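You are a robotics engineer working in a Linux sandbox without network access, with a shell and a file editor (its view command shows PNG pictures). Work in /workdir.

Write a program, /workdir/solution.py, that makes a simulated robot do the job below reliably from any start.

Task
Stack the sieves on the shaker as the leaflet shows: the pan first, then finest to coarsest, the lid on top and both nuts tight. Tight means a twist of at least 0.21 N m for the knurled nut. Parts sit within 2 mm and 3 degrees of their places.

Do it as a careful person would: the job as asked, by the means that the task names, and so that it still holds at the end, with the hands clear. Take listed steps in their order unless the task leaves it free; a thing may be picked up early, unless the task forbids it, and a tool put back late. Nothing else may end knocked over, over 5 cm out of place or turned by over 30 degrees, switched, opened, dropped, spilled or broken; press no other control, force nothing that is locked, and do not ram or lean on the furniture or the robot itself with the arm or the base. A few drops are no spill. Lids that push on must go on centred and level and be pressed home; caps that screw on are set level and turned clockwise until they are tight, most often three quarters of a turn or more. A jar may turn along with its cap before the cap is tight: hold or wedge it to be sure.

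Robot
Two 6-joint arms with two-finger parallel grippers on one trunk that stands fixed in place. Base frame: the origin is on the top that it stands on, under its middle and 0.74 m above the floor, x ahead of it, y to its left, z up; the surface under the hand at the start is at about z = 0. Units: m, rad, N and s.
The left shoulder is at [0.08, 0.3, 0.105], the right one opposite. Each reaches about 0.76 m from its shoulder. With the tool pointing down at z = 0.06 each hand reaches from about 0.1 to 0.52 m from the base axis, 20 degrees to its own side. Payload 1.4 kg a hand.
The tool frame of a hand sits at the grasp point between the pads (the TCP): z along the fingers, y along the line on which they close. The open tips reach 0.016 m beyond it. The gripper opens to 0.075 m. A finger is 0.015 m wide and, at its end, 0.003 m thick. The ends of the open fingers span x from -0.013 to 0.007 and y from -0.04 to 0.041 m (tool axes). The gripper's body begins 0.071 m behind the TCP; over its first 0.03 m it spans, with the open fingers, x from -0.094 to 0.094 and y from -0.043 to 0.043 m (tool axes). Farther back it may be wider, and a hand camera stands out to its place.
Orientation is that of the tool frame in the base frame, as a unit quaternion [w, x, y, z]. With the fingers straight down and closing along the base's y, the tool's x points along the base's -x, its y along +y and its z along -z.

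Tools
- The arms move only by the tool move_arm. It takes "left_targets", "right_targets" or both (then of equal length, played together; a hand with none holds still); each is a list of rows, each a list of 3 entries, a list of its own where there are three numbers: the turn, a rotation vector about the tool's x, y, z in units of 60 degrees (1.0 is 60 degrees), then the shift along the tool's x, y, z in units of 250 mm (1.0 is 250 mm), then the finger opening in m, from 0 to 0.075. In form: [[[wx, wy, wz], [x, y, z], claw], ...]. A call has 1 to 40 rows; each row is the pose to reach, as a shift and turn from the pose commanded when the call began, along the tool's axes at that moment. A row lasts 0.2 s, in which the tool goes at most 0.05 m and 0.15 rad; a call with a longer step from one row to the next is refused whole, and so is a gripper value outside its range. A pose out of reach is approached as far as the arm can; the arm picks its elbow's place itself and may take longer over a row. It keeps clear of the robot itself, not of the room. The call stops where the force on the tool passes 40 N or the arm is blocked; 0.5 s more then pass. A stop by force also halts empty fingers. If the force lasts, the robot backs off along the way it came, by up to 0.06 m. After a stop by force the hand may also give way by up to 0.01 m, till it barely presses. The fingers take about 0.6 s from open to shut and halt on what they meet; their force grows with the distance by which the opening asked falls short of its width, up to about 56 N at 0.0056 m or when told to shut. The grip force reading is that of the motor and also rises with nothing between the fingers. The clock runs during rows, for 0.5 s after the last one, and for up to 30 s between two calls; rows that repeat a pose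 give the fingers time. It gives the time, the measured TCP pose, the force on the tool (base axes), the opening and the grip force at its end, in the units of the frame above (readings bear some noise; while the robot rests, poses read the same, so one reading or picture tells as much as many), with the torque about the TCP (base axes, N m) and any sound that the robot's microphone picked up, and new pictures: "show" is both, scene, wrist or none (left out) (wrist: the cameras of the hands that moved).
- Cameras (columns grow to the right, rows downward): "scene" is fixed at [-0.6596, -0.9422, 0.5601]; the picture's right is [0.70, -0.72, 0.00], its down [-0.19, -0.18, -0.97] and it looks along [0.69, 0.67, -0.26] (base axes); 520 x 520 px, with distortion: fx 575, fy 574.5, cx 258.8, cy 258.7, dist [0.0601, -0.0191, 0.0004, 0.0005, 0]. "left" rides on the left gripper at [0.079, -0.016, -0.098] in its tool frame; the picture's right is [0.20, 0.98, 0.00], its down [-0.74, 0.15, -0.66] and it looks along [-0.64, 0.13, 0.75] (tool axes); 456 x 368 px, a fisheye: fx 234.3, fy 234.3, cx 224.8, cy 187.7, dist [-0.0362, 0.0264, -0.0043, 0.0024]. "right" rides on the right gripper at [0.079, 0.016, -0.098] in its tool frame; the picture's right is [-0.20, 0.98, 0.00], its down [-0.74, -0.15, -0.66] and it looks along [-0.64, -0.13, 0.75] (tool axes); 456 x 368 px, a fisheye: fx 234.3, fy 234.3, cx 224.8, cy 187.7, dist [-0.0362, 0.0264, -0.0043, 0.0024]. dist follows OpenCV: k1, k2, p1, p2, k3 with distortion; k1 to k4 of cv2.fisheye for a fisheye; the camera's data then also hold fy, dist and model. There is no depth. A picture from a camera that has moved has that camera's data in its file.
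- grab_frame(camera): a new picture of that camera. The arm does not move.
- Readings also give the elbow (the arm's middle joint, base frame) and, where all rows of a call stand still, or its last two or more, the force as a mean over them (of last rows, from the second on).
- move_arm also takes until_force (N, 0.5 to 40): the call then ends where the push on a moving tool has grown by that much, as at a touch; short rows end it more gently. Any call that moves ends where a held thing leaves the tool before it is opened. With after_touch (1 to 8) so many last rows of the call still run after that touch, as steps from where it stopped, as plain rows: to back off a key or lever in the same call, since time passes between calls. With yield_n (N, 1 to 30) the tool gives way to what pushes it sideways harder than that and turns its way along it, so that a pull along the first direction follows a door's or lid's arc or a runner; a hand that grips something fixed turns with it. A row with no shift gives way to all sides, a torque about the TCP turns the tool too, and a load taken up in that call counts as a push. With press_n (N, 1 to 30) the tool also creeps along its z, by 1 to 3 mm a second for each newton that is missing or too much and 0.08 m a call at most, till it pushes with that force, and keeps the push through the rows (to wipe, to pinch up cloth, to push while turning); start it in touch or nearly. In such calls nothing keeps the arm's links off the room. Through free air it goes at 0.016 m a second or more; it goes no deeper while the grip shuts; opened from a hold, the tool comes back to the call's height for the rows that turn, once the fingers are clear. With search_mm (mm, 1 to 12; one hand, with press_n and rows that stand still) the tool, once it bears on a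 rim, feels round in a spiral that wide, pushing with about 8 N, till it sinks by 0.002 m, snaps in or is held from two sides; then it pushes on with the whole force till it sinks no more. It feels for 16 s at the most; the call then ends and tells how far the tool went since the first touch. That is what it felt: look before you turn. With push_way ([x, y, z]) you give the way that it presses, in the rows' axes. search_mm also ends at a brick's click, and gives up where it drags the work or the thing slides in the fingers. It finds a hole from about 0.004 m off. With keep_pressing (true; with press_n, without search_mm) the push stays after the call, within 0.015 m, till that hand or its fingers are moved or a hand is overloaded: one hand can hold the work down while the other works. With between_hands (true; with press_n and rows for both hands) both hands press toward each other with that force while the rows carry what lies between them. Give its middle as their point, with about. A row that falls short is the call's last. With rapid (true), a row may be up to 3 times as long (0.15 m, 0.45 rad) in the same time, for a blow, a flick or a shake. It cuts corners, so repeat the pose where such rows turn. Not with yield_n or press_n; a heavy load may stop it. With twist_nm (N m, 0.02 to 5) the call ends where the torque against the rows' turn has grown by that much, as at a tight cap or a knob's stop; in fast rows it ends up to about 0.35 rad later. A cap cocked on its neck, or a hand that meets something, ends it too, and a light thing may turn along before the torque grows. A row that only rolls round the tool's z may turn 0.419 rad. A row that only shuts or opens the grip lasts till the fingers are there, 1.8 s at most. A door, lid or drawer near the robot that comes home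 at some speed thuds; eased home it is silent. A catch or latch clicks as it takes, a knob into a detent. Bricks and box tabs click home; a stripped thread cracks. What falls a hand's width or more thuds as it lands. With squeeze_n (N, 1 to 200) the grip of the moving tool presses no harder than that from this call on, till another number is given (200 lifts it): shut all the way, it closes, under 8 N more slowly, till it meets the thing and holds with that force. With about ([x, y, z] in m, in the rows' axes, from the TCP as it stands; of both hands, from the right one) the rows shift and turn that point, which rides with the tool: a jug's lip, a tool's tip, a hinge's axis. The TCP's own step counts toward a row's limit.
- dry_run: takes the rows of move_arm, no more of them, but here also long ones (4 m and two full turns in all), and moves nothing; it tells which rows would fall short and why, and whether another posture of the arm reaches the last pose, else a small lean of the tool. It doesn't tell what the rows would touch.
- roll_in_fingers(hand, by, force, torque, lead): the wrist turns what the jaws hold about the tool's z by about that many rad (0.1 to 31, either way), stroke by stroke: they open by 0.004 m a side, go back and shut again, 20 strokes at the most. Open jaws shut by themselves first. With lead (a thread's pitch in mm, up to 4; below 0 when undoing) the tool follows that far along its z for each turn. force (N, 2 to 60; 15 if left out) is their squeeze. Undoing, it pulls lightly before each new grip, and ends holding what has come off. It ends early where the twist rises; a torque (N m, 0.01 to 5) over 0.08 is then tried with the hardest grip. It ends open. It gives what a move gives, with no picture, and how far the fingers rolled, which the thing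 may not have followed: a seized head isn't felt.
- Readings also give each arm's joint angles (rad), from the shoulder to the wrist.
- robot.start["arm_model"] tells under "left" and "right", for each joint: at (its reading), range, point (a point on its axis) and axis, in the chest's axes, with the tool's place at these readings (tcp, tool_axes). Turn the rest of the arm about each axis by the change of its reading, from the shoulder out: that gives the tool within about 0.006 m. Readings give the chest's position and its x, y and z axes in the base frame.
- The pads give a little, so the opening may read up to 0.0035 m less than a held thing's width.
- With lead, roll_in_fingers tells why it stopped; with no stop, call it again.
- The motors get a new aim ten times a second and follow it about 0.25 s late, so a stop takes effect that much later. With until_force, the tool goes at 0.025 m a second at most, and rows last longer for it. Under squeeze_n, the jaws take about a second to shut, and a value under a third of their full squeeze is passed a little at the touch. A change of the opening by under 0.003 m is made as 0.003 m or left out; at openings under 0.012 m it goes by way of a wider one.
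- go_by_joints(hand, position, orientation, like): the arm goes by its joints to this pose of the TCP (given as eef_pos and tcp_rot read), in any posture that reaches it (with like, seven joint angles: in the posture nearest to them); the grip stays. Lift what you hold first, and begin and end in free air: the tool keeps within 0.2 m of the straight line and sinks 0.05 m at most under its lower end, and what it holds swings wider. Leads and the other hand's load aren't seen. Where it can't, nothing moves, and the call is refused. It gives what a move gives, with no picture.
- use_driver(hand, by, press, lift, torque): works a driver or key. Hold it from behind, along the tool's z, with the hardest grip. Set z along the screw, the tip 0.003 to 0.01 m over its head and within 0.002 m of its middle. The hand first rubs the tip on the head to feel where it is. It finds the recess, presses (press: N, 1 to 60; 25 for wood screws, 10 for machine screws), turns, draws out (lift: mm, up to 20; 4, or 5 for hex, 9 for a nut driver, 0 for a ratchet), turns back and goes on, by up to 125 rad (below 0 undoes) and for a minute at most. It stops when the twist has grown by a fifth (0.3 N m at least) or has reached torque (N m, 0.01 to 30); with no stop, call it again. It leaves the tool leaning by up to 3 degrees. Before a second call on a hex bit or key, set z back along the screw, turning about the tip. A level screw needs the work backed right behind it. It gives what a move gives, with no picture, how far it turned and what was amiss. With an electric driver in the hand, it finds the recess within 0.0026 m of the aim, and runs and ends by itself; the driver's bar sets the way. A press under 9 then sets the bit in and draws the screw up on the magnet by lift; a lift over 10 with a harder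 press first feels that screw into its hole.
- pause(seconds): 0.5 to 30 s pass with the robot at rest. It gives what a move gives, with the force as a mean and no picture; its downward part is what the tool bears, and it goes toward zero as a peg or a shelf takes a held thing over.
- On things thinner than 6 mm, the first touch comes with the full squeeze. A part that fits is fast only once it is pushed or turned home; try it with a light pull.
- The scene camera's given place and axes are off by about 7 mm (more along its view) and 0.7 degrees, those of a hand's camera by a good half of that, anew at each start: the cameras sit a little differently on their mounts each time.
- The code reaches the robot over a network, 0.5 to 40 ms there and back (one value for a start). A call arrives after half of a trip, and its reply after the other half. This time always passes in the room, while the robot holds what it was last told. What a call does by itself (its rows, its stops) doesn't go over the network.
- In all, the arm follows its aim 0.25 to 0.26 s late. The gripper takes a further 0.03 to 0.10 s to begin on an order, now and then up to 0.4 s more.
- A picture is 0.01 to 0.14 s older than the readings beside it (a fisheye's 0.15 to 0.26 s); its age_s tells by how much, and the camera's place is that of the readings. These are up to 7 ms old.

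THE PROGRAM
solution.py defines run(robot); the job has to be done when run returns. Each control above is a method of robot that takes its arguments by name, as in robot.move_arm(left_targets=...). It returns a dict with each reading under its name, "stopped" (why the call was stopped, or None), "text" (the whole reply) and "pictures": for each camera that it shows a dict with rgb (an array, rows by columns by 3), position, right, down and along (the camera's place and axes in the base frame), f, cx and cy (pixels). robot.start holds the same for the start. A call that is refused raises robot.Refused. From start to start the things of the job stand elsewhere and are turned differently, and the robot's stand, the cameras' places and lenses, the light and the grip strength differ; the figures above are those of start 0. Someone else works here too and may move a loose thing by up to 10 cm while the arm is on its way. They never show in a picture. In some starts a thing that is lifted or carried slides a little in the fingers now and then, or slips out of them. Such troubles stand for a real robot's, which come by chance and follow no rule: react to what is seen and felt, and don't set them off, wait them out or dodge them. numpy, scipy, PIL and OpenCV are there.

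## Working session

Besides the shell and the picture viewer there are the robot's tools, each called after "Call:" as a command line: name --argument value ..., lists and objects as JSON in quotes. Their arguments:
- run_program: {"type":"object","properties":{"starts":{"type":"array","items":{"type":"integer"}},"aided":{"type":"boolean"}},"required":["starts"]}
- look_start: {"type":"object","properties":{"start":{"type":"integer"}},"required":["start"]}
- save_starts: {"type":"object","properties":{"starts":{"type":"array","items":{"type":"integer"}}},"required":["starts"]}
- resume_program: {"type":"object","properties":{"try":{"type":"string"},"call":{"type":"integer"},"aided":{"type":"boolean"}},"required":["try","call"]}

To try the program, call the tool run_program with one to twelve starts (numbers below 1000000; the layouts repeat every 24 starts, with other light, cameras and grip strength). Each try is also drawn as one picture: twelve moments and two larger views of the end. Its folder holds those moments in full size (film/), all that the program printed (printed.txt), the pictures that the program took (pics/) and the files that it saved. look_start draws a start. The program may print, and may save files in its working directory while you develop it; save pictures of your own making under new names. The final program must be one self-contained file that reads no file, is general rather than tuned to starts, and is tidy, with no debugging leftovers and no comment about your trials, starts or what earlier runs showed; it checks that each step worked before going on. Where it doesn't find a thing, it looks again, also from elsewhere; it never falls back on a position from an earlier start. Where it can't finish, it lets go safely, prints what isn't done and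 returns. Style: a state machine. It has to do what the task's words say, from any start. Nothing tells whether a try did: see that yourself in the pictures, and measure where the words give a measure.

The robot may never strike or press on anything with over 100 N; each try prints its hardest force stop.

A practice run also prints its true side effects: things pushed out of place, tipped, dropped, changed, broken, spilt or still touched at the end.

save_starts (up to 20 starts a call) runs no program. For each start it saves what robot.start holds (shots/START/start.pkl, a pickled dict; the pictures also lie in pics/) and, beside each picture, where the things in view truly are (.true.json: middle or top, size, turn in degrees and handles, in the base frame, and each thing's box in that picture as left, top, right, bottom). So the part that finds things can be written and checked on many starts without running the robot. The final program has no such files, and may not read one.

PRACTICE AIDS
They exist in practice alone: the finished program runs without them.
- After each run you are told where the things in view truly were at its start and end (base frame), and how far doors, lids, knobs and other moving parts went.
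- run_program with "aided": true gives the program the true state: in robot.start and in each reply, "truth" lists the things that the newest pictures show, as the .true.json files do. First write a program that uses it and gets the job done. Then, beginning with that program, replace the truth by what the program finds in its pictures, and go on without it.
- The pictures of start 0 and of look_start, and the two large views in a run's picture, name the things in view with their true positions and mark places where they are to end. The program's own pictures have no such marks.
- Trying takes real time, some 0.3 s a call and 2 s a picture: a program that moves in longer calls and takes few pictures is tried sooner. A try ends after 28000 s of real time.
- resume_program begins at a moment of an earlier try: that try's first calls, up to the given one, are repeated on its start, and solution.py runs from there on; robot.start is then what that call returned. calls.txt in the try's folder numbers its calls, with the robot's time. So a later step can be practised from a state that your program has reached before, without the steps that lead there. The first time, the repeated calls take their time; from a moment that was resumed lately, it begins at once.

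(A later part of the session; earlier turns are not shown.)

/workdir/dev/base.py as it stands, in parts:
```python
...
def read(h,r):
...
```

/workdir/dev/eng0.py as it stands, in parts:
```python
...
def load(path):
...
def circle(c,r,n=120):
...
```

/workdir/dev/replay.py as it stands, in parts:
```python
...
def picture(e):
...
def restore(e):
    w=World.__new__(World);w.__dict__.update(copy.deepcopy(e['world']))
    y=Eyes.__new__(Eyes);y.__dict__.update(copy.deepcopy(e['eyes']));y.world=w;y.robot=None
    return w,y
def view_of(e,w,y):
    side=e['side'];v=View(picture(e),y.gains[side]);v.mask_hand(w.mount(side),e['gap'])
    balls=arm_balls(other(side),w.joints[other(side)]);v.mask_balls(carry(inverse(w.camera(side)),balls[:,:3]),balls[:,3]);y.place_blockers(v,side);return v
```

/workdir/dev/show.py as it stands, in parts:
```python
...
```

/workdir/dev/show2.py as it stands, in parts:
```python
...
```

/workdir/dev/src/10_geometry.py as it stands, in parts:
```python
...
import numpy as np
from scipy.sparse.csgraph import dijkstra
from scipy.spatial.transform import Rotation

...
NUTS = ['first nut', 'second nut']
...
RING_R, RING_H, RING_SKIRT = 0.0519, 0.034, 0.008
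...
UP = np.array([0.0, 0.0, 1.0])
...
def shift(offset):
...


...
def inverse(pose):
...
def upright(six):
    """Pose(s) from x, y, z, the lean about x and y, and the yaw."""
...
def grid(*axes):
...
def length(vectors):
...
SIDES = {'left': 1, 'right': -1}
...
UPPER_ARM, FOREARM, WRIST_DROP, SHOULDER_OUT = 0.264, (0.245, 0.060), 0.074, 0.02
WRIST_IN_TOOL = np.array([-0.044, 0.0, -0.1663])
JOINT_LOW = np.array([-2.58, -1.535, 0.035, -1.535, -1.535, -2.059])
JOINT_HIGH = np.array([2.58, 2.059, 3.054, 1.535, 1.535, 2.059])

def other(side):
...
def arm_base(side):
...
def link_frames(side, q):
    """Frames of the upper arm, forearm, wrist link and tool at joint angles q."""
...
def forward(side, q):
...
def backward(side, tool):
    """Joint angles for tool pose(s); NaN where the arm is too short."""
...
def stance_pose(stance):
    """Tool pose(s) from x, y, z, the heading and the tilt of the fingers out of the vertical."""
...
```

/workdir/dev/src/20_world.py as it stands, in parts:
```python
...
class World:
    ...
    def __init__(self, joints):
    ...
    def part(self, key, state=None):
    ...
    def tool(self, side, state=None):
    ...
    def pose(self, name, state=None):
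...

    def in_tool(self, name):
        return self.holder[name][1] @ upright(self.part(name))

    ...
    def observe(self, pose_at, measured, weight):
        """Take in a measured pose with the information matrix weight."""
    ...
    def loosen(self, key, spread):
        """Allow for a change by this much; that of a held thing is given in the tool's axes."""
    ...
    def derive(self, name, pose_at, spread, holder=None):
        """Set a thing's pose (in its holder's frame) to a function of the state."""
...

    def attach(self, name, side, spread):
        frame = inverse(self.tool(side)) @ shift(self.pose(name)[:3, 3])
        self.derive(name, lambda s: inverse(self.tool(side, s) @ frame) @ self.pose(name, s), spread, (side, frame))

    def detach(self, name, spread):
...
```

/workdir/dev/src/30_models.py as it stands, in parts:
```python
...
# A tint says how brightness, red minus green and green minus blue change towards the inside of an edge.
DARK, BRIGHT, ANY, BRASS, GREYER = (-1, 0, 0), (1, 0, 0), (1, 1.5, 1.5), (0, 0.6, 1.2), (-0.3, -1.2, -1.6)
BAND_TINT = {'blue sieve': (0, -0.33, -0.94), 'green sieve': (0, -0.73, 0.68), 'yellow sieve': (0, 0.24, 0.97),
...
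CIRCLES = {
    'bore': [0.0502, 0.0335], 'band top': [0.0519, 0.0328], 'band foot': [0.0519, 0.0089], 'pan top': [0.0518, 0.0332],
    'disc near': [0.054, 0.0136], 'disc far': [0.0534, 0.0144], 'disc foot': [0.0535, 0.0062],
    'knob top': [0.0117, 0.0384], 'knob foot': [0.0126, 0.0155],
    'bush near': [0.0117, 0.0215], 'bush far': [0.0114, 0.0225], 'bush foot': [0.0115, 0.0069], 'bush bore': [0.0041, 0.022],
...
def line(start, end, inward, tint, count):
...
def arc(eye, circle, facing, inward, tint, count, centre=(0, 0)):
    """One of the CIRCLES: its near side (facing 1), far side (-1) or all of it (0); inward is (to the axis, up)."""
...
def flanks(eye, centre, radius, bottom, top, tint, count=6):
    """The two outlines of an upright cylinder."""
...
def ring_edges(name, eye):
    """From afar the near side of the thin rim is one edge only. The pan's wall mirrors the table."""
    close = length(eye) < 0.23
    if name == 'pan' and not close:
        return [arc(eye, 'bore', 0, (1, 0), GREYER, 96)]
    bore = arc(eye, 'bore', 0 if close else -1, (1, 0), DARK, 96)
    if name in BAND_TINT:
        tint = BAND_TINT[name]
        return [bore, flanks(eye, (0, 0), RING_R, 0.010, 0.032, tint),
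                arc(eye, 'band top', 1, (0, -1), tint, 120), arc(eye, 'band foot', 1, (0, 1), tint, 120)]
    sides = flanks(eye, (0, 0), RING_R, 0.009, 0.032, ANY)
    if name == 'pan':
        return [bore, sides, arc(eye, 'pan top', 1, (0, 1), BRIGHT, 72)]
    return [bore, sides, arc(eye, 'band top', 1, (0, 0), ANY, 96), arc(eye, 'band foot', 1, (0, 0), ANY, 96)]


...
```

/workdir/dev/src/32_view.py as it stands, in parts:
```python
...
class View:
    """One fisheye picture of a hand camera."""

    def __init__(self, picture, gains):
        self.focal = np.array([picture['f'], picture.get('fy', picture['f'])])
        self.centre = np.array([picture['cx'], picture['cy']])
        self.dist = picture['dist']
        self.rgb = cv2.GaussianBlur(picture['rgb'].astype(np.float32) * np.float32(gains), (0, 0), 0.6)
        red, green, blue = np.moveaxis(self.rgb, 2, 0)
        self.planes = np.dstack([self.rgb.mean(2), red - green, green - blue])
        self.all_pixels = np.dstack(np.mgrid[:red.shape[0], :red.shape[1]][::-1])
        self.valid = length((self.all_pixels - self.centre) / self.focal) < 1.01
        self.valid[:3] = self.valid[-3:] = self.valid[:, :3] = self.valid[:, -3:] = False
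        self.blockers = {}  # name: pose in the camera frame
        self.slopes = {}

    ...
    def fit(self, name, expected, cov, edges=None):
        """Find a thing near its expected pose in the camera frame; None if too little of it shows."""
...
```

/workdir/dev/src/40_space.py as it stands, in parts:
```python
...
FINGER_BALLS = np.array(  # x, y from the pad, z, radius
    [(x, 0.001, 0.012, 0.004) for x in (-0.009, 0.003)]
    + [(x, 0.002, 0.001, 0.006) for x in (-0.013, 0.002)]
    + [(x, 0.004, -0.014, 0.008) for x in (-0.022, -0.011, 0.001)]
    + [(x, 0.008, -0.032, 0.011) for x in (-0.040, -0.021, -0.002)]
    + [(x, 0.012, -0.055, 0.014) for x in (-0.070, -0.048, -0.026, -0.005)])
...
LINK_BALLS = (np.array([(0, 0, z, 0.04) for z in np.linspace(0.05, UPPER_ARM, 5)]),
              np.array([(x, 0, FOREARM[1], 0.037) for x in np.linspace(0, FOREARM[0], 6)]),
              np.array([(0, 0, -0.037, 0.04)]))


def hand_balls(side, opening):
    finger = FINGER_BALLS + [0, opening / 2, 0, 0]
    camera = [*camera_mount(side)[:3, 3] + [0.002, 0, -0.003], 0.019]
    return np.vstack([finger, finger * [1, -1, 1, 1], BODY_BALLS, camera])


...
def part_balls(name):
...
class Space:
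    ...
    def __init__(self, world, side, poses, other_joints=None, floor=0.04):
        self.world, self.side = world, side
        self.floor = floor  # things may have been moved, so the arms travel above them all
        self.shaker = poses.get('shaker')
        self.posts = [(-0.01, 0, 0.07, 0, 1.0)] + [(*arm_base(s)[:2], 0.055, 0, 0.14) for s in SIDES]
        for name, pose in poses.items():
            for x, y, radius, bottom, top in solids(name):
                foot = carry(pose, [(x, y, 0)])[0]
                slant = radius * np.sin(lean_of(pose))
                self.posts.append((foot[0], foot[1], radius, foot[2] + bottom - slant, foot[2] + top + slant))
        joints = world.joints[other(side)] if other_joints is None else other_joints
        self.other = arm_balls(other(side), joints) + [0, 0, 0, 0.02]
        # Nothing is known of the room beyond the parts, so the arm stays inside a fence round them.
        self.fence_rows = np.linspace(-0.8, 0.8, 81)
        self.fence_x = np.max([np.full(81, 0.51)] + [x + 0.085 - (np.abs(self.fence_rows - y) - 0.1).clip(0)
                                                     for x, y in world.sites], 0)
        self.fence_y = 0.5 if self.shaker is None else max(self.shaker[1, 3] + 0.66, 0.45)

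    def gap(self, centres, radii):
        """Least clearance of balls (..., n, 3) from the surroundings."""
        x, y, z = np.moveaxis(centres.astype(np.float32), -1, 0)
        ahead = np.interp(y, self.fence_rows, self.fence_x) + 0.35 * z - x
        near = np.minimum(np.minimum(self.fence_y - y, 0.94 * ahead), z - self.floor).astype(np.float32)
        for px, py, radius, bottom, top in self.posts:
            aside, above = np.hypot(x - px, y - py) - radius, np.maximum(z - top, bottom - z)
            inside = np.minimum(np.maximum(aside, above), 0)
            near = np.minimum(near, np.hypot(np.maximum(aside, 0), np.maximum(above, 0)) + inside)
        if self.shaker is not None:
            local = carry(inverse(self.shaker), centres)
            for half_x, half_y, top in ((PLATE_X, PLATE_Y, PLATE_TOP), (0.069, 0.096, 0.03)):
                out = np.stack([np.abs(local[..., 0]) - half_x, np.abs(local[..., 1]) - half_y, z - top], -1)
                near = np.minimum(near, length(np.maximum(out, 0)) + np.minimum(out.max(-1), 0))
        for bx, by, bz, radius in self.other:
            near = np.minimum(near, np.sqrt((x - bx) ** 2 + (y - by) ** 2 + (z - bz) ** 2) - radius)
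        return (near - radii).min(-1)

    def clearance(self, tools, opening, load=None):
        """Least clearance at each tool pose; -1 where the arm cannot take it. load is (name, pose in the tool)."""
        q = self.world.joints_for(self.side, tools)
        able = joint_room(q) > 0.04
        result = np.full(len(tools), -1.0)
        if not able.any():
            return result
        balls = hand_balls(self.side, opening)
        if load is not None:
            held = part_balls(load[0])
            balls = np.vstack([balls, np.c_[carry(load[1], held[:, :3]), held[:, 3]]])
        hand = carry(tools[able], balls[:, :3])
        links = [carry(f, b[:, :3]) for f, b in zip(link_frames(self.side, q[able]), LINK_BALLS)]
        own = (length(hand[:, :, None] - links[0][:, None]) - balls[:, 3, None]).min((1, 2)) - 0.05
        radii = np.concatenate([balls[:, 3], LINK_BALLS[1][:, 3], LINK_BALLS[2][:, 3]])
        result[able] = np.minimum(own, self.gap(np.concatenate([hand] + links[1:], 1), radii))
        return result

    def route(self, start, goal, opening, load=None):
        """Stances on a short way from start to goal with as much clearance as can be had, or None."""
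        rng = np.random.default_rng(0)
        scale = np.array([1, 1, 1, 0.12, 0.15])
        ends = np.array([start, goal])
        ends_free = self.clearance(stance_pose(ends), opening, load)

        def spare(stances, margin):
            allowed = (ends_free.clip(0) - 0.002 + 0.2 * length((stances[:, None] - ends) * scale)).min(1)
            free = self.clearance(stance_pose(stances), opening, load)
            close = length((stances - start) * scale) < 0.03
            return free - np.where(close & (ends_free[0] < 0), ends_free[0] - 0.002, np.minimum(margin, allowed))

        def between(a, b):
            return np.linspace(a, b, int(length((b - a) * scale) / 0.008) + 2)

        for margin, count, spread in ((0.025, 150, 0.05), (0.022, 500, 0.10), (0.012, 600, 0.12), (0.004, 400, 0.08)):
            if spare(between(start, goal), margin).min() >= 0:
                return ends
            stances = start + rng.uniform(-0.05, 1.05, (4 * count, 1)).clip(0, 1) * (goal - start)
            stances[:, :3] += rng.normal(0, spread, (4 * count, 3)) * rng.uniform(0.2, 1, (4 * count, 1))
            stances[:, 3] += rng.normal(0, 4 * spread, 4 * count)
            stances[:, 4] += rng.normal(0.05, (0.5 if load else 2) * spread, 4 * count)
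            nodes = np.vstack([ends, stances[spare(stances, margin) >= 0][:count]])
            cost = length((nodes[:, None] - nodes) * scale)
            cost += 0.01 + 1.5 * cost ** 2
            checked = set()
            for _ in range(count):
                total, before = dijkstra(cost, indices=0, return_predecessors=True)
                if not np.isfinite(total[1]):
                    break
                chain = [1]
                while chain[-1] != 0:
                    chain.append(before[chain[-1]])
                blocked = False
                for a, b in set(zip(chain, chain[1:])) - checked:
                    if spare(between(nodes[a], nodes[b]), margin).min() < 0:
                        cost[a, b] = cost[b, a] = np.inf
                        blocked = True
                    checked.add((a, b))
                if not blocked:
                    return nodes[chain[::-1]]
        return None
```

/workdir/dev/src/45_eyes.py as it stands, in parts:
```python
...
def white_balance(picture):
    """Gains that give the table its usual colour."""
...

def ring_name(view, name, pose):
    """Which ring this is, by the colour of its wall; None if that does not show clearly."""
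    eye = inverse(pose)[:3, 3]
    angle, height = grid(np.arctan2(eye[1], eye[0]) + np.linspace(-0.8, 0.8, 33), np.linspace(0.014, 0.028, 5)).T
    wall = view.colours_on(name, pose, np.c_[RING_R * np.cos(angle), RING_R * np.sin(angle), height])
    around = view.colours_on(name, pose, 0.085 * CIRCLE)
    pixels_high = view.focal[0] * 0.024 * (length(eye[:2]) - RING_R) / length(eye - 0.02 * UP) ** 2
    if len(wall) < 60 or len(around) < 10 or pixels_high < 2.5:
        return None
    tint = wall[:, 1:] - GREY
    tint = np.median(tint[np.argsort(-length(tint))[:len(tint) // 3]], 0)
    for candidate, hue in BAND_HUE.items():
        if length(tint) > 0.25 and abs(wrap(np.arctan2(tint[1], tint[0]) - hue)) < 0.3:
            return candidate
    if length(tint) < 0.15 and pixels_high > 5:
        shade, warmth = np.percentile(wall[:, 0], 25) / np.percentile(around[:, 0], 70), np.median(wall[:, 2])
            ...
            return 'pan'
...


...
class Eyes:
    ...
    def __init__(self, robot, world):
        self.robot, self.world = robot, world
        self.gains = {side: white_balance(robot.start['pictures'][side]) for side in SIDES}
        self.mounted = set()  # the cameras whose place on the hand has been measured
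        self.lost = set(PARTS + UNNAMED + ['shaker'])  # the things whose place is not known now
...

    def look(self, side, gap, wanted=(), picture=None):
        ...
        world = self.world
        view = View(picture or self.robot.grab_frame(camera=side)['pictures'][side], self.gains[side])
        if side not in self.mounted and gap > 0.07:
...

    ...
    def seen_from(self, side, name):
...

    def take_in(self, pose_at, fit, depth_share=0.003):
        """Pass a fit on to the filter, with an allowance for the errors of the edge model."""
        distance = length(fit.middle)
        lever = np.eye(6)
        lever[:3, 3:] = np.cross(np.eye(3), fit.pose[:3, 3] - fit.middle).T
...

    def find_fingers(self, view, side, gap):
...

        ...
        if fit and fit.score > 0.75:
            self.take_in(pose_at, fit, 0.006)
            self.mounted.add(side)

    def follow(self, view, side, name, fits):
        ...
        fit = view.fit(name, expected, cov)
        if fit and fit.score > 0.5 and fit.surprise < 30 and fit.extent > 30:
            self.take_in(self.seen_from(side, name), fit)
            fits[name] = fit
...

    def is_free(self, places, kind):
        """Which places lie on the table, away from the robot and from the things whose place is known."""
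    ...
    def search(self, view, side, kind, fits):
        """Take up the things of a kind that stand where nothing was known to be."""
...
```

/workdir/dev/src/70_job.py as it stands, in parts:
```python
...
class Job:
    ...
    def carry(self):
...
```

```bash
cd /workdir && export OMP_NUM_THREADS=1 OPENBLAS_NUM_THREADS=1 && cat > dev/t40.py <<'EOF'
exec(open('/workdir/dev/replay.py').read())
import re
from collections import Counter
D=pickle.load(open('runs/020_start0/dry.pkl','rb'));why=Counter();rows=[]
def parts(S,op):
    T=stance_pose(S);q=backward('left',T);balls=hand_balls('left',op);hand=carry(T,balls[:,:3]);links=[carry(f,b[:,:3]) for f,b in zip(link_frames('left',q),LINK_BALLS)]
    own=(length(hand[:,:,None]-links[0][:,None])-balls[:,3,None]).min((1,2))-.05
    def post(px,py,r,top):
        aside=np.hypot(hand[...,0]-px,hand[...,1]-py)-r;ab=hand[...,2]-top
        d=np.hypot(aside.clip(0),ab.clip(0))+np.minimum(np.maximum(aside,ab),0)-balls[:,3];return d.min(1),d.argmin(1)
    return own,post(.06,.3,.055,.14),post(-.01,0,.07,1)
for i,(S,op,t) in enumerate(D):
    m=re.search(r'\(row (\d+): ([^;]*);',t);why[m and m[2]]+=1
    k=int(m[1])-1 if m else len(S)-1
    own,(b,bi),(tr,ti)=parts(S,op);rows.append((i%3==2,bool(m),own[k],b[k],bi[k],tr[k],ti[k],S[k],k))
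print(why)
for trunk in (False,True):
    a=[r for r in rows if r[0]==trunk and r[1]];print('trunk' if trunk else 'base',len(a),'min clearance pct',np.percentile([min(r[2],r[3],r[5]) for r in a],[0,10,50,90,100]))
    for r in sorted(a,key=lambda r:-min(r[2],r[3],r[5]))[:14]: print('  own %.3f base %.3f(%d) trunk %.3f(%d)'%r[2:7],r[7].round(2),r[8])
    a=[r for r in rows if r[0]==trunk and not r[1]];print('  free',len(a),np.sort([min(r[2],r[3],r[5]) for r in a])[:8])
EOF
python dev/t40.py
```

```text
Counter({"the arm would meet the robot's body": 256, None: 72, 'joint 6 at its end (1 is at the shoulder)': 2})
base 165 min clearance pct [-0.0821 -0.0208  0.0047  0.0279  0.0515]
  own 0.067 base 0.051(12) trunk 0.342(11) [0.09 0.45 0.03 3.03 0.15] 15
  own 0.064 base 0.048(46) trunk 0.338(37) [ 0.2   0.41  0.02 -0.19  0.62] 12
  own 0.063 base 0.046(13) trunk 0.336(13) [ 0.14  0.42  0.02  2.54 -0.15] 16
  own 0.049 base 0.043(33) trunk 0.332(39) [0.12 0.43 0.03 2.75 0.52] 17
  own 0.052 base 0.040(13) trunk 0.314(46) [ 0.14  0.41  0.02  1.94 -0.16] 18
  own 0.068 base 0.040(13) trunk 0.049(46) [ 0.09  0.15  0.02 -0.07  0.16] 15
  own 0.039 base 0.041(46) trunk 0.099(37) [ 0.09  0.18  0.03 -0.38 -0.22] 20
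  own 0.065 base 0.038(12) trunk 0.331(12) [0.1  0.45 0.02 2.94 0.2 ] 15
  own 0.061 base 0.038(45) trunk 0.110(46) [ 0.18  0.17  0.03 -0.22  0.6 ] 12
  own 0.066 base 0.036(27) trunk 0.052(10) [ 0.11  0.15  0.02 -2.57  0.39] 15
  own 0.049 base 0.035(13) trunk 0.300(42) [0.13 0.45 0.03 2.   0.76] 14
  own 0.044 base 0.035(34) trunk 0.119(10) [ 0.13  0.19  0.03 -2.44  0.58] 18
  own 0.050 base 0.032(27) trunk 0.119(10) [ 0.13  0.18  0.03 -2.25  0.59] 17
  own 0.053 base 0.031(39) trunk 0.083(27) [ 0.1   0.17  0.02 -0.31  0.29] 18
  free 55 [-0.017  -0.0124 -0.0086 -0.0052 -0.0051 -0.0041 -0.0008  0.0003]
trunk 93 min clearance pct [-0.0747 -0.0665 -0.0355 -0.0075  0.0387]
  own 0.061 base 0.039(26) trunk 0.063(30) [ 0.14  0.17  0.03 -2.72  0.09] 6
  own 0.051 base 0.027(27) trunk 0.124(28) [ 0.16  0.21  0.02 -2.17  0.26] 0
  own 0.036 base 0.022(39) trunk 0.069(46) [0.16 0.21 0.05 0.34 0.77] 0
  own 0.019 base 0.013(46) trunk 0.093(28) [ 0.14  0.22  0.03 -1.8  -0.04] 0
  own 0.025 base 0.003(46) trunk 0.129(24) [ 0.2   0.17  0.05 -1.11  0.47] 0
  own 0.014 base 0.002(37) trunk 0.150(24) [ 0.14  0.22  0.09 -1.6   0.67] 0
  own 0.023 base -0.004(37) trunk 0.100(30) [ 0.12  0.23  0.02 -2.38  0.06] 0
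  own 0.114 base 0.166(46) trunk -0.004(27) [ 0.09  0.02  0.02 -1.09 -0.25] 24
  own 0.154 base 0.179(46) trunk -0.006(31) [ 0.11 -0.02  0.02 -2.17  0.12] 22
  own 0.014 base -0.007(34) trunk 0.141(10) [ 0.12  0.23  0.02 -2.24  0.47] 0
  own 0.014 base -0.008(39) trunk 0.109(46) [0.13 0.23 0.05 0.14 0.34] 0
  own 0.111 base 0.113(46) trunk -0.011(27) [ 0.1   0.03  0.03 -1.05  0.35] 23
  own 0.089 base 0.107(46) trunk -0.011(31) [ 0.1   0.03  0.03 -1.68  0.12] 23
  own 0.133 base 0.140(46) trunk -0.012(27) [ 0.1  -0.03  0.03 -1.56  0.44] 23
  free 17 [-0.0664 -0.0656 -0.0636 -0.0634 -0.0612 -0.0586 -0.0562 -0.0512]
```

```bash
cd /workdir && export OMP_NUM_THREADS=1 OPENBLAS_NUM_THREADS=1 && cat > dev/t41.py <<'EOF'
exec(open('/workdir/dev/replay.py').read())
import re
from scipy.optimize import differential_evolution
D=pickle.load(open('runs/020_start0/dry.pkl','rb'));H=[];RAD=[];OWN=[];Y_=[];SS=[]
for i,(S,op,t) in enumerate(D):
    m=re.search(r'\(row (\d+): ([^;]*);',t)
    if m and 'body' not in m[2]: continue
    k=int(m[1])-1 if m else len(S)
    for j,y in ((k,1),(k-1,0)):
        if j<0 or j>=len(S) or k==0: continue
        T=stance_pose(S[j]);q=backward('left',T);b=hand_balls('left',op);hand=carry(T,b[:,:3]);up=carry(link_frames('left',q)[0],LINK_BALLS[0][:,:3])
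        H.append(hand);RAD.append(b[:,3]);OWN.append((length(hand[:,None]-up)-b[:,3,None]).min());Y_.append(y);SS.append(S[j])
H,RAD,OWN,Y_,SS=map(np.array,(H,RAD,OWN,Y_,SS))
def box(cx,cy,hx,hy,top):
    o=np.stack([abs(H[...,0]-cx)-hx,abs(H[...,1]-cy)-hy,H[...,2]-top],-1);return (length(o.clip(0))+np.minimum(o.max(-1),0)-RAD).min(1)
def post(px,py,r,top):
    a=np.hypot(H[...,0]-px,H[...,1]-py)-r;ab=H[...,2]-top;return (np.hypot(a.clip(0),ab.clip(0))+np.minimum(np.maximum(a,ab),0)-RAD).min(1)
def terms(p): return np.array([box(p[0],.3,p[1],p[2],p[3]),post(.06,.3,p[4],p[5]),OWN-p[6],box(p[7],0,p[8],p[9],p[10]),post(p[11],0,p[12],1)])
def cost(p):
    c=terms(p).min(0);return (np.where(Y_,3*c.clip(0),(-c).clip(0))).sum()
r=differential_evolution(cost,[(0,.1),(.03,.15),(.03,.15),(0,.06),(.02,.09),(.06,.2),(.0,.08),(-.05,.05),(.02,.12),(.02,.3),(0,.06),(-.08,.03),(0,.08)],seed=0,maxiter=120,popsize=10,tol=1e-3,polish=False)
print(r.x.round(3),r.fun);t=terms(r.x);c=t.min(0)
for k in range(5):
    m=t.argmin(0)==k;print(k,m.sum(),'short:',np.percentile(c[m&(Y_==1)],[0,50,90,100]).round(3) if (m&(Y_==1)).any() else '','free:',np.percentile(c[m&(Y_==0)],[0,10,50]).round(3) if (m&(Y_==0)).any() else '')
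EOF
time python dev/t41.py
```

```text
[ 0.067  0.148  0.141  0.014  0.075  0.116  0.045  0.013  0.044  0.044  0.06  -0.019  0.022] 1.8502452919759418
0 70 short: [-0.012 -0.009  0.001  0.001] free: [-0.012 -0.011 -0.001]
1 227 short: [-0.031 -0.009  0.004  0.011] free: [-0.025 -0.01  -0.001]
2 57 short: [-0.017 -0.005  0.007  0.011] free: [-0.015 -0.012  0.004]
3 94 short: [-0.02  -0.004  0.006  0.014] free: [-0.015 -0.01   0.   ]
4 84 short: [-0.02  -0.007  0.005  0.013] free: [-0.019 -0.011  0.001]
real	1m37.980s
user	1m28.236s
sys	0m9.692s
```

```bash
cd /workdir && export OMP_NUM_THREADS=1 OPENBLAS_NUM_THREADS=1 && sed -n '1,/^def post/p' dev/t41.py > dev/t42.py && cat >> dev/t42.py <<'EOF'
    a=np.hypot(H[...,0]-px,H[...,1]-py)-r;ab=H[...,2]-top;return (np.hypot(a.clip(0),ab.clip(0))+np.minimum(np.maximum(a,ab),0)-RAD).min(1)
# picture: free ball centres (grey) and, for short poses, nothing; lowest balls only
im=np.full((900,1000,3),255,np.uint8)
for h,r,y,o in zip(H,RAD,Y_,OWN):
    if y: continue
    for p,k in zip(h,r):
        if p[2]-k<.02: cv2.circle(im,(int(500-(p[1]-.2)*1400),int(600-p[0]*1400)),int(k*1400),(200,200,200),-1)
for s,y in zip(SS,Y_):
    if y and s[2]<.035: cv2.circle(im,(int(500-(s[1]-.2)*1400),int(600-s[0]*1400)),3,(0,0,255),-1)
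for x in np.arange(-.1,.4,.05): cv2.line(im,(0,int(600-x*1400)),(1000,int(600-x*1400)),(255,200,0),1);cv2.putText(im,'%.2f'%x,(0,int(600-x*1400)),0,.4,(0,0,0))
for y in np.arange(-.1,.55,.05): cv2.line(im,(int(500-(y-.2)*1400),0),(int(500-(y-.2)*1400),900),(255,200,0),1);cv2.putText(im,'%.2f'%y,(int(500-(y-.2)*1400),890),0,.4,(0,0,0))
cv2.imwrite('view/a.png',np.hstack([im,cv2.resize(cv2.imread('shots/0/pics/000_scene.png'),(900,900))]))
EOF
python dev/t42.py
```

```text
(no output)
```

View /workdir/view/a.png

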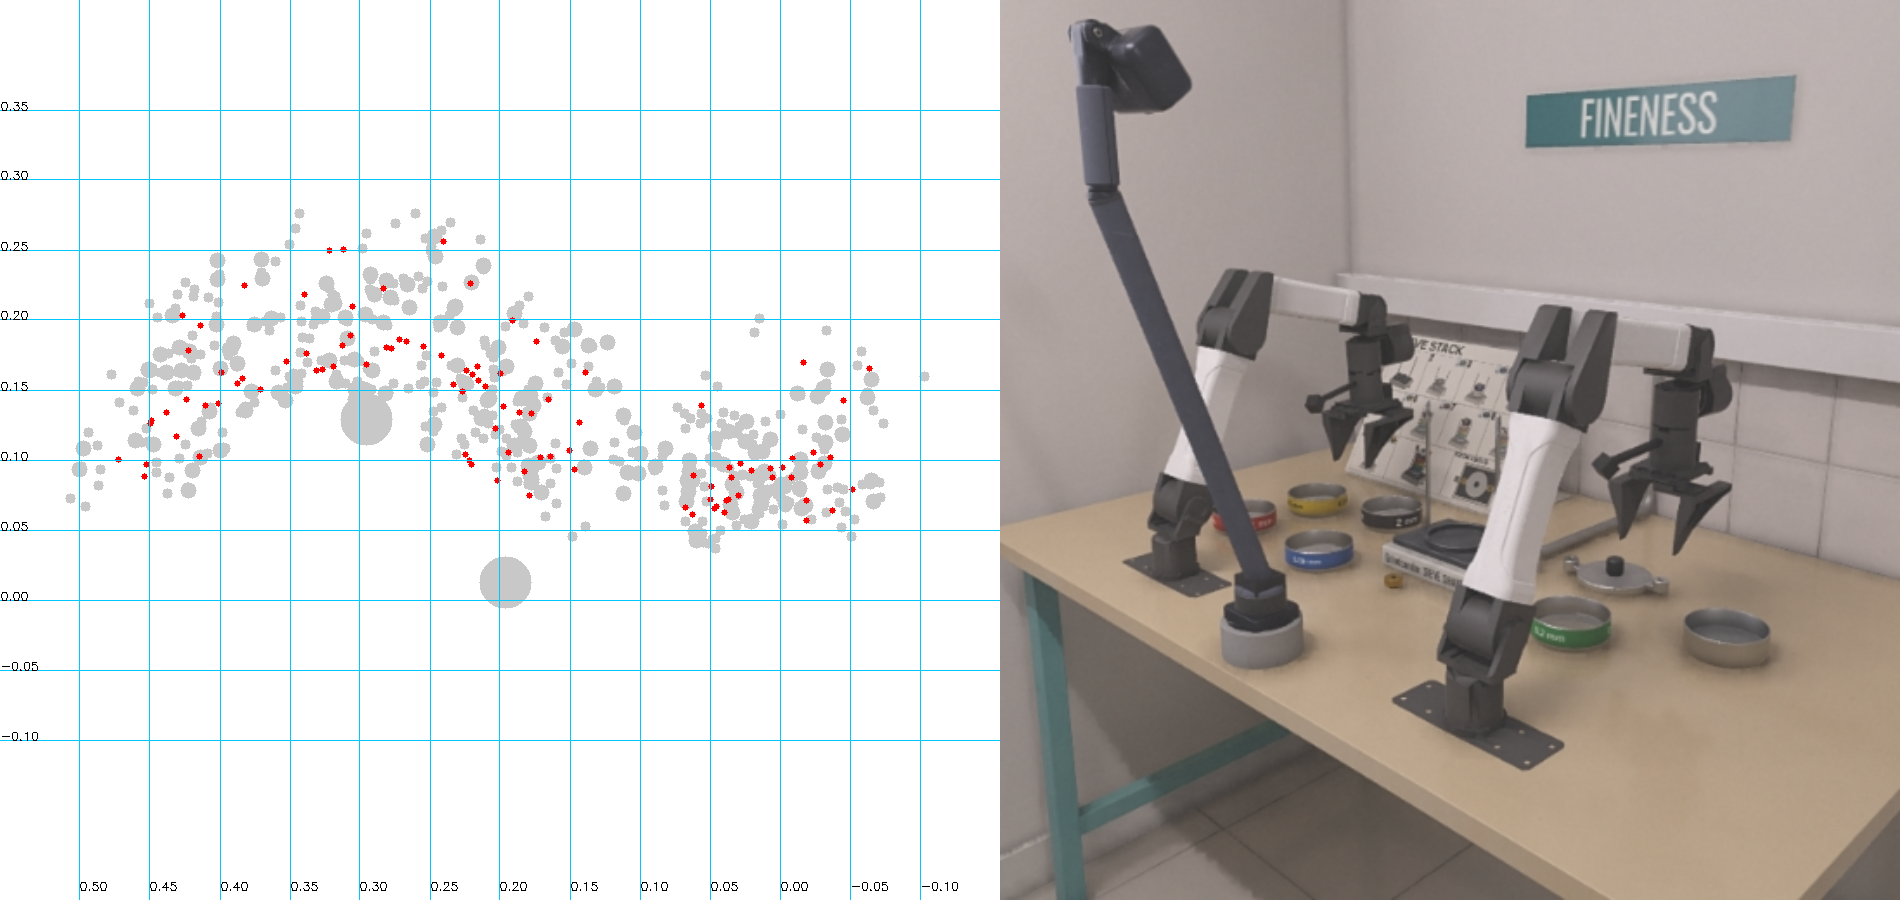

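```bash
cd /workdir && export OMP_NUM_THREADS=1 OPENBLAS_NUM_THREADS=1 && sed -n '1,/^def post/p' dev/t41.py > dev/t42.py && cat >> dev/t42.py <<'EOF'
    a=np.hypot(H[...,0]-px,H[...,1]-py)-r;ab=H[...,2]-top;return (np.hypot(a.clip(0),ab.clip(0))+np.minimum(np.maximum(a,ab),0)-RAD).min(1)
from scipy.optimize import minimize
H=H.astype('f4')
def tent(half,r,rtop):
    # a post that flares out along y towards the table
    z=H[...,2];wide=half*(1-z/rtop).clip(0,1)
    return (np.hypot(H[...,0]-.06,(abs(H[...,1]-.3)-wide).clip(0))-r-RAD).min(1)
def terms(p): return np.array([tent(p[0],p[1],p[2]),OWN-p[3],post(p[4],0,p[5],p[6]),post(p[4],0,p[7],1)])
def cost(p):
    c=terms(p).min(0);return (np.where(Y_,3*c.clip(0),(-c).clip(0))).sum()
r=minimize(cost,[.08,.07,.1,.045,-.0,.06,.06,.02],method='Nelder-Mead',options=dict(maxfev=2500,xatol=1e-4,adaptive=True))
print(r.x.round(3),r.fun);t=terms(r.x);c=t.min(0)
for k in range(4):
    m=t.argmin(0)==k;print(k,m.sum(),'short:',np.percentile(c[m&(Y_==1)],[0,50,90,100]).round(3) if (m&(Y_==1)).any() else '','free:',np.percentile(c[m&(Y_==0)],[0,10,50]).round(3) if (m&(Y_==0)).any() else '')
EOF
time python dev/t42.py
```

```text
[ 0.082  0.058  0.141  0.047 -0.001  0.051  0.085  0.008] 3.880027173913479
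0 352 short: [-0.065 -0.01   0.007  0.025] free: [-0.088 -0.039 -0.003]
1 3 short: [-0.002 -0.002 -0.002 -0.002] free: [-0.01  -0.009 -0.003]
2 107 short: [-0.025 -0.007  0.004  0.011] free: [-0.019 -0.011 -0.   ]
3 70 short: [-0.018 -0.007  0.007  0.016] free: [-0.013 -0.011  0.002]
real	0m2.191s
user	0m1.999s
sys	0m0.104s
```

```bash
cd /workdir && export OMP_NUM_THREADS=1 OPENBLAS_NUM_THREADS=1 && sed -n '1,/^def post/p' dev/t41.py > dev/t42.py && cat >> dev/t42.py <<'EOF'
    a=np.hypot(H[...,0]-px,H[...,1]-py)-r;ab=H[...,2]-top;return (np.hypot(a.clip(0),ab.clip(0))+np.minimum(np.maximum(a,ab),0)-RAD).min(1)
from scipy.optimize import minimize
H=H.astype('f4');R0=RAD.copy();n=len(FINGER_BALLS);tip=np.zeros(RAD.shape[1]);tip[:4]=tip[n:n+4]=1;tip[4:7]=tip[n+4:n+7]=.7;cam=np.zeros_like(tip);cam[-1]=1
def capsule(x,y,half,z,r): return (np.sqrt((H[...,0]-x)**2+(abs(H[...,1]-y)-half).clip(0)**2+(H[...,2]-z)**2)-r-RAD).min(1)
def terms(p):
    global RAD
    RAD=R0+p[12]*tip+p[13]*cam
    return np.array([capsule(.06,.3,p[0],p[1],p[2]),post(.06,.3,p[3],p[4]),OWN-p[5],post(p[6],0,p[7],p[8]),post(p[9],0,p[10],1)])
def cost(p):
    c=terms(p).min(0);return (np.where(Y_,3*c.clip(0),(-c).clip(0))).sum()
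x=[.07,.0,.07,.07,.12,.045,-.0,.05,.06,-.02,.02,0,.005,.002]
for _ in range(3): r=minimize(cost,x,method='Nelder-Mead',options=dict(maxfev=2500,initial_simplex=np.vstack([x,x+.01*np.eye(14)]),adaptive=True));x=r.x
print(r.x.round(3),r.fun);t=terms(r.x);c=t.min(0)
for k in range(5):
    m=t.argmin(0)==k;print(k,m.sum(),'short:',np.percentile(c[m&(Y_==1)],[0,50,90,100]).round(3) if (m&(Y_==1)).any() else '','free:',np.percentile(c[m&(Y_==0)],[0,10,50]).round(3) if (m&(Y_==0)).any() else '')
EOF
time python dev/t42.py
```

```text
[ 0.084  0.019  0.05   0.079  0.117  0.046  0.011  0.042  0.085 -0.029  0.027 -0.029 -0.003 -0.011] 1.5034099774044254
0 50 short: [-0.02  -0.005  0.003  0.01 ] free: [-0.014 -0.01  -0.001]
1 238 short: [-0.027 -0.007  0.002  0.011] free: [-0.02  -0.01   0.001]
2 66 short: [-0.018 -0.004  0.007  0.01 ] free: [-0.016 -0.013  0.004]
3 106 short: [-0.017 -0.007  0.003  0.017] free: [-0.014 -0.009 -0.001]
4 72 short: [-0.019 -0.006  0.009  0.014] free: [-0.012 -0.009  0.004]
real	0m13.365s
user	0m13.244s
sys	0m0.072s
```

```bash
cd /workdir
python - <<'EOF'
import re
def sub(path,old,new,count=1):
    s=open(path).read();assert old in s,(path,old[:60]);open(path,'w').write(s.replace(old,new,count))
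# ---------------- world
p='dev/src/20_world.py'
sub(p,'''    def in_tool(self, name):
        return self.holder[name][1] @ upright(self.part(name))''','''    def in_tool(self, name, state=None):
        return self.holder[name][1] @ upright(self.part(name, state))''')
sub(p,'''    def attach(self, name, side, spread):
        frame = inverse(self.tool(side)) @ shift(self.pose(name)[:3, 3])
        self.derive(name, lambda s: inverse(self.tool(side, s) @ frame) @ self.pose(name, s), spread, (side, frame))
''','''    def attach(self, name, side, spread, across):
        """The fingers have shut on a thing and drawn its origin to this y of the tool."""
        frame = inverse(self.tool(side)) @ shift(self.pose(name)[:3, 3])
        self.derive(name, lambda s: inverse(self.tool(side, s) @ frame) @ self.pose(name, s), spread, (side, frame))
        pinched = self.in_tool(name)
        pinched[Y, 3] = across
        self.observe(lambda state: self.in_tool(name, state), pinched, np.diag([0, 0.0004 ** -2, 0, 0, 0, 0]))

    def allow_slide(self, name):
        """A held thing may sink between the pads and pivot about them."""
        into = inverse(self.holder[name][1])
        pivot = np.r_[np.cross(into[:3, Y], self.part(name)[:3] - carry(into, [PAD])[0]), into[:3, Y]]
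        ways = np.array([0.003 * np.r_[UP, 0, 0, 0], 0.06 * pivot])
        self.cov[self.slot[name], self.slot[name]] += ways.T @ ways
        self.loosen(name, [0.0002, 0.0001, 0.0002, 0.004, 0, 0.004])
''')
sub('dev/src/10_geometry.py',"WRIST_IN_TOOL = np.array([-0.044, 0.0, -0.1663])\n","WRIST_IN_TOOL = np.array([-0.044, 0.0, -0.1663])\nPAD = np.array([0.0, 0.0, 0.008])  # where the fingers bear, in the tool frame\n")
# ---------------- models
p='dev/src/30_models.py'
sub(p,"DARK, BRIGHT, ANY, BRASS, GREYER = (-1, 0, 0), (1, 0, 0), (1, 1.5, 1.5), (0, 0.6, 1.2), (-0.3, -1.2, -1.6)",
"DARK, BRIGHT, ANY = (-1, 0, 0), (1, 0, 0), (1, 1.5, 1.5)\nBRASS, GREYER, DARK_GREY = (-0.3, 0.6, 1.2), (-0.3, -1.2, -1.6), (-0.8, -0.8, -1.1)")
sub(p,"'pan top': [0.0518, 0.0332],\n","'pan top': [0.0518, 0.0332],\n    'pan rim': [0.051, 0.0338], 'pan shoulder': [0.0518, 0.0083], 'pan foot': [0.048, 0.0003],\n")
sub(p,'''    if name == 'pan' and not close:
        return [arc(eye, 'bore', 0, (1, 0), GREYER, 96)]
    bore = arc(eye, 'bore', 0 if close else -1, (1, 0), DARK, 96)
''','''    if name == 'pan' and not close:
        return [arc(eye, 'bore', 0, (1, 0), GREYER, 96)]
    if name == 'pan':
        return [arc(eye, 'bore', 1, (1, 0), DARK_GREY, 96), arc(eye, 'pan top', 1, (0, 1), BRIGHT, 72),
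                arc(eye, 'pan rim', -1, (0, 0), ANY, 96), arc(eye, 'pan shoulder', 1, (0, 0), ANY, 72),
                arc(eye, 'pan foot', 1, (0, 0), ANY, 72), flanks(eye, (0, 0), RING_R, 0.009, 0.032, ANY)]
    bore = arc(eye, 'bore', 0 if close else -1, (1, 0), DARK, 96)
''')
sub(p,'''    sides = flanks(eye, (0, 0), RING_R, 0.009, 0.032, ANY)
    if name == 'pan':
        return [bore, sides, arc(eye, 'pan top', 1, (0, 1), BRIGHT, 72)]
    return [bore, sides, arc(eye, 'band top', 1, (0, 0), ANY, 96), arc(eye, 'band foot', 1, (0, 0), ANY, 96)]''',
'''    return [bore, flanks(eye, (0, 0), RING_R, 0.009, 0.032, ANY),
            arc(eye, 'band top', 1, (0, 0), ANY, 96), arc(eye, 'band foot', 1, (0, 0), ANY, 96)]''')
# ---------------- view
p='dev/src/32_view.py'
sub(p,'''    def __init__(self, picture, gains):''','''    def __init__(self, picture, gains, blur):''')
sub(p,"np.float32(gains), (0, 0), 0.6)","np.float32(gains), (0, 0), blur)")
p='dev/src/45_eyes.py'
sub(p,'''def ring_name(''','''def levelling_blur(picture):
    """The blur that makes a camera's pictures as soft as those of any other, judged by its strongest edges."""
    grey = picture['rgb'].astype(np.float32).mean(2)
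    inside = length(grid(*map(np.arange, grey.shape)) - (picture['cy'], picture['cx'])).reshape(grey.shape) < 0.95 * picture['f']
    fine, coarse = (np.hypot(*np.gradient(cv2.GaussianBlur(grey, (0, 0), blur))) for blur in (0.6, 2.5))
    strong = inside & (coarse > np.percentile(coarse[inside], 98.5))
    ratio = np.median(cv2.dilate(fine, np.ones((3, 3)))[strong] / coarse[strong]) ** 2
    return np.sqrt(np.clip(0.52 - (6.58 - 0.69 * ratio) / (ratio - 1), 0.35 ** 2, 0.72 ** 2))


def ring_name(''')
sub(p,'''        self.gains = {side: white_balance(robot.start['pictures'][side]) for side in SIDES}
''','''        pictures = robot.start['pictures']
        self.levels = {side: (white_balance(pictures[side]), levelling_blur(pictures[side])) for side in SIDES}
''')
sub(p,"['pictures'][side], self.gains[side])","['pictures'][side], *self.levels[side])")
sub(p,'''    def take_in(self, pose_at, fit, depth_share=0.003):
        """Pass a fit on to the filter, with an allowance for the errors of the edge model."""
        distance = length(fit.middle)
''','''    def take_in(self, name, pose_at, fit):
        """Pass a fit on to the filter; the smaller a thing is, the less its size in the picture tells of its distance."""
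        distance, depth_share = length(fit.middle), 0.04 if name in NUTS else 0.006 if name == 'fingers' else 0.003
''')
sub(p,"self.take_in(pose_at, fit, 0.006)","self.take_in('fingers', pose_at, fit)")
sub(p,"self.take_in(self.seen_from(side, name), fit)","self.take_in(name, self.seen_from(side, name), fit)",2)
sub(p,"if fit and fit.score > 0.5 and fit.surprise < 30","if fit and fit.score > (0.4 if name in self.world.holder else 0.5) and fit.surprise < 30")
# ---------------- space
p='dev/src/40_space.py'
s=open(p).read()
a=s.index('    def route(self');s=s[:a]+'''    def route(self, start, goal, opening, load=None):
        """Stances on a short way from start to goal with as much clearance as can be had, or None."""
        rng = np.random.default_rng(0)
        ends = np.array([start, goal])
        ends_free = self.clearance(stance_pose(ends), opening, load)

        def advance(origin, aim):
            """The farthest stance on the straight way to the aim that can be got to; near the ends less room will do."""
            stances = np.linspace(origin, aim, int(stride(origin, aim) / 0.008) + 2)
            need = np.minimum((ends_free.clip(0) - 0.002 + 0.2 * stride(stances[:, None], ends)).min(1), margin)
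            if ends_free[0] < 0:
                need[stride(stances, start) < 0.03] = ends_free[0] - 0.002
            blocked = np.flatnonzero(self.clearance(stance_pose(stances[1:]), opening, load) < need[1:])
            return aim if not len(blocked) else stances[blocked[0] - 1] if blocked[0] > 1 else origin

        def grow(tree, aim):
            branch = min(tree, key=lambda stances: stride(stances[-1], aim))
            tree.append(branch + [advance(branch[-1], aim)])
            return tree[-1][-1]

        for margin in (0.025, 0.014, 0.005):
            if advance(start, goal) is goal:
                return ends
            trees = [[start]], [[goal]]
            for round_ in range(300):
                aim = start + rng.uniform(-0.2, 1.2, 5).clip(0, 1) * (goal - start)
                aim += rng.normal(0, (0.08, 0.08, 0.06, 0.35, 0.06 if load else 0.2)) * min(0.4 + round_ / 60, 1.6)
                tip = grow(trees[round_ % 2], aim)
                if grow(trees[1 - round_ % 2], tip) is tip:
                    return shortened(trees[0][-1] + trees[1][-1][::-1], lambda a, b: advance(a, b) is b)
        return None


def stride(first, second):
    """The distance between stances."""
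    return length((first - second) * (1, 1, 1, 0.12, 0.15))


def shortened(stances, is_free):
    """A route with its corners cut, first from the one end and then from the other."""
    for _ in range(2):
        points = [stances[0]] + [point for a, b in zip(stances, stances[1:]) for point in np.linspace(a, b, 5)[1:]]
        stances, here = points[:1], 0
        while here < len(points) - 1:
            here = next(k for k in range(len(points) - 1, here, -1) if k == here + 1 or is_free(points[here], points[k]))
            stances.append(points[here])
        stances.reverse()
    return np.array(stances)


'''
open(p,'w').write(s)
sub(p,"from","from",0) if 0 else None
sub('dev/src/10_geometry.py',"from scipy.sparse.csgraph import dijkstra\n","")
sub(p,'''def hand_balls(''','''# Upright cylinders (x, y, radius, bottom, top) round the mast and the arms' bases: as they are, and as the robot shuns them.
BODY = [(-0.01, 0, 0.06, 0, 1)] + [(0.06, y * sign, 0.045, 0, top) for sign in (1, -1)
                                   for y, top in ((0.3, 0.14), (0.24, 0.005), (0.36, 0.005))]
SHUNNED = [(0.011, 0, 0.04, 0, 0.085)] + [(0.06, y * sign, radius, 0, top) for sign in (1, -1)
                                          for y, radius, top in ((0.3, 0.072, 0.112), (0.216, 0.042, 0.055), (0.384, 0.042, 0.055))]


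def post_gap(posts, points):
    """The distance of points from the nearest of some upright cylinders."""
    x, y, z = np.moveaxis(points.astype(np.float32), -1, 0)
    near = np.full_like(x, 9)
    for px, py, radius, bottom, top in np.float32(posts):
        aside, above = np.hypot(x - px, y - py) - radius, np.maximum(z - top, bottom - z)
        inside = np.minimum(np.maximum(aside, above), 0)
        near = np.minimum(near, np.hypot(np.maximum(aside, 0), np.maximum(above, 0)) + inside)
    return near


def hand_balls(''')
s=open(p).read().replace("0.04)]))\n\n\n# Upright","0.04)]))\n# Upright");open(p,'w').write(s)
sub(p,"        self.posts = [(-0.01, 0, 0.07, 0, 1.0)] + [(*arm_base(s)[:2], 0.055, 0, 0.14) for s in SIDES]\n","        self.posts = list(BODY)\n")
sub(p,'''        near = np.minimum(np.minimum(self.fence_y - y, 0.94 * ahead), z - self.floor).astype(np.float32)
        for px, py, radius, bottom, top in self.posts:
            aside, above = np.hypot(x - px, y - py) - radius, np.maximum(z - top, bottom - z)
            inside = np.minimum(np.maximum(aside, above), 0)
            near = np.minimum(near, np.hypot(np.maximum(aside, 0), np.maximum(above, 0)) + inside)
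''','''        near = np.min([self.fence_y - y, 0.94 * ahead, z - self.floor, post_gap(self.posts, centres)], 0)
''')
sub(p,'''        balls = hand_balls(self.side, opening)
        if load is not None:
            held = part_balls(load[0])
            balls = np.vstack([balls, np.c_[carry(load[1], held[:, :3]), held[:, 3]]])
        hand = carry(tools[able], balls[:, :3])
        links = [carry(f, b[:, :3]) for f, b in zip(link_frames(self.side, q[able]), LINK_BALLS)]
        own = (length(hand[:, :, None] - links[0][:, None]) - balls[:, 3, None]).min((1, 2)) - 0.05
        radii = np.concatenate([balls[:, 3], LINK_BALLS[1][:, 3], LINK_BALLS[2][:, 3]])
        result[able] = np.minimum(own, self.gap(np.concatenate([hand] + links[1:], 1), radii))
        return result
''','''        frames = link_frames(self.side, q[able])
        links = [carry(frame, balls[:, :3]) for frame, balls in zip(frames, LINK_BALLS)]
        balls = hand_balls(self.side, opening)
        body = (post_gap(SHUNNED, carry(frames[-1], balls[:, :3])) - balls[:, 3]).min(1)
        if load is not None:
            held = part_balls(load[0])
            balls = np.vstack([balls, np.c_[carry(load[1], held[:, :3]), held[:, 3]]])
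        own = (length(carry(frames[-1], balls[:, :3])[:, :, None] - links[0][:, None]) - balls[:, 3, None]).min((1, 2)) - 0.046
        radii = np.concatenate([balls[:, 3], LINK_BALLS[1][:, 3], LINK_BALLS[2][:, 3]])
        room = self.gap(np.concatenate([carry(tools[able], balls[:, :3])] + links[1:], 1), radii)
        result[able] = np.min([body, own, room], 0)
        return result
''')
# ---------------- dev helpers
sub('dev/replay.py',"y.world=w;y.robot=None\n","y.world=w;y.robot=None\n    if not hasattr(y,'levels'): y.levels={s:(y.gains[s],levelling_blur(picture(e))) for s in SIDES}\n")
sub('dev/replay.py',"View(picture(e),y.gains[side])","View(picture(e),*y.levels[side])")
EOF
export OMP_NUM_THREADS=1 OPENBLAS_NUM_THREADS=1; python dev/t39.py | tail -8
```

```text
[-0.02, 0, 0, 0, 0] [0.0057]
[-0.02, 0, 0.02, 0, 0] [0.0257]
[-0.05, 0, 0.03, 0, 0] [0.0357]
[ 0.0057  0.0159  0.0261  0.036   0.0426  0.0314  0.0184  0.0049 -0.0081 -0.021  -0.0172 -0.0269 -0.017  -0.0216 -0.0224 -0.0126 -0.0097  0.0035  0.0169  0.0283]
[[ 0.4813 -0.198   0.0846  1.0388  0.7959]
 [ 0.3408 -0.1736  0.2532  0.7291  0.7122]
 [ 0.2745 -0.059   0.2802  0.8787  0.7421]
 [ 0.3161 -0.0018  0.2811  0.8686  0.7494]] 0.46733808517456055
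```

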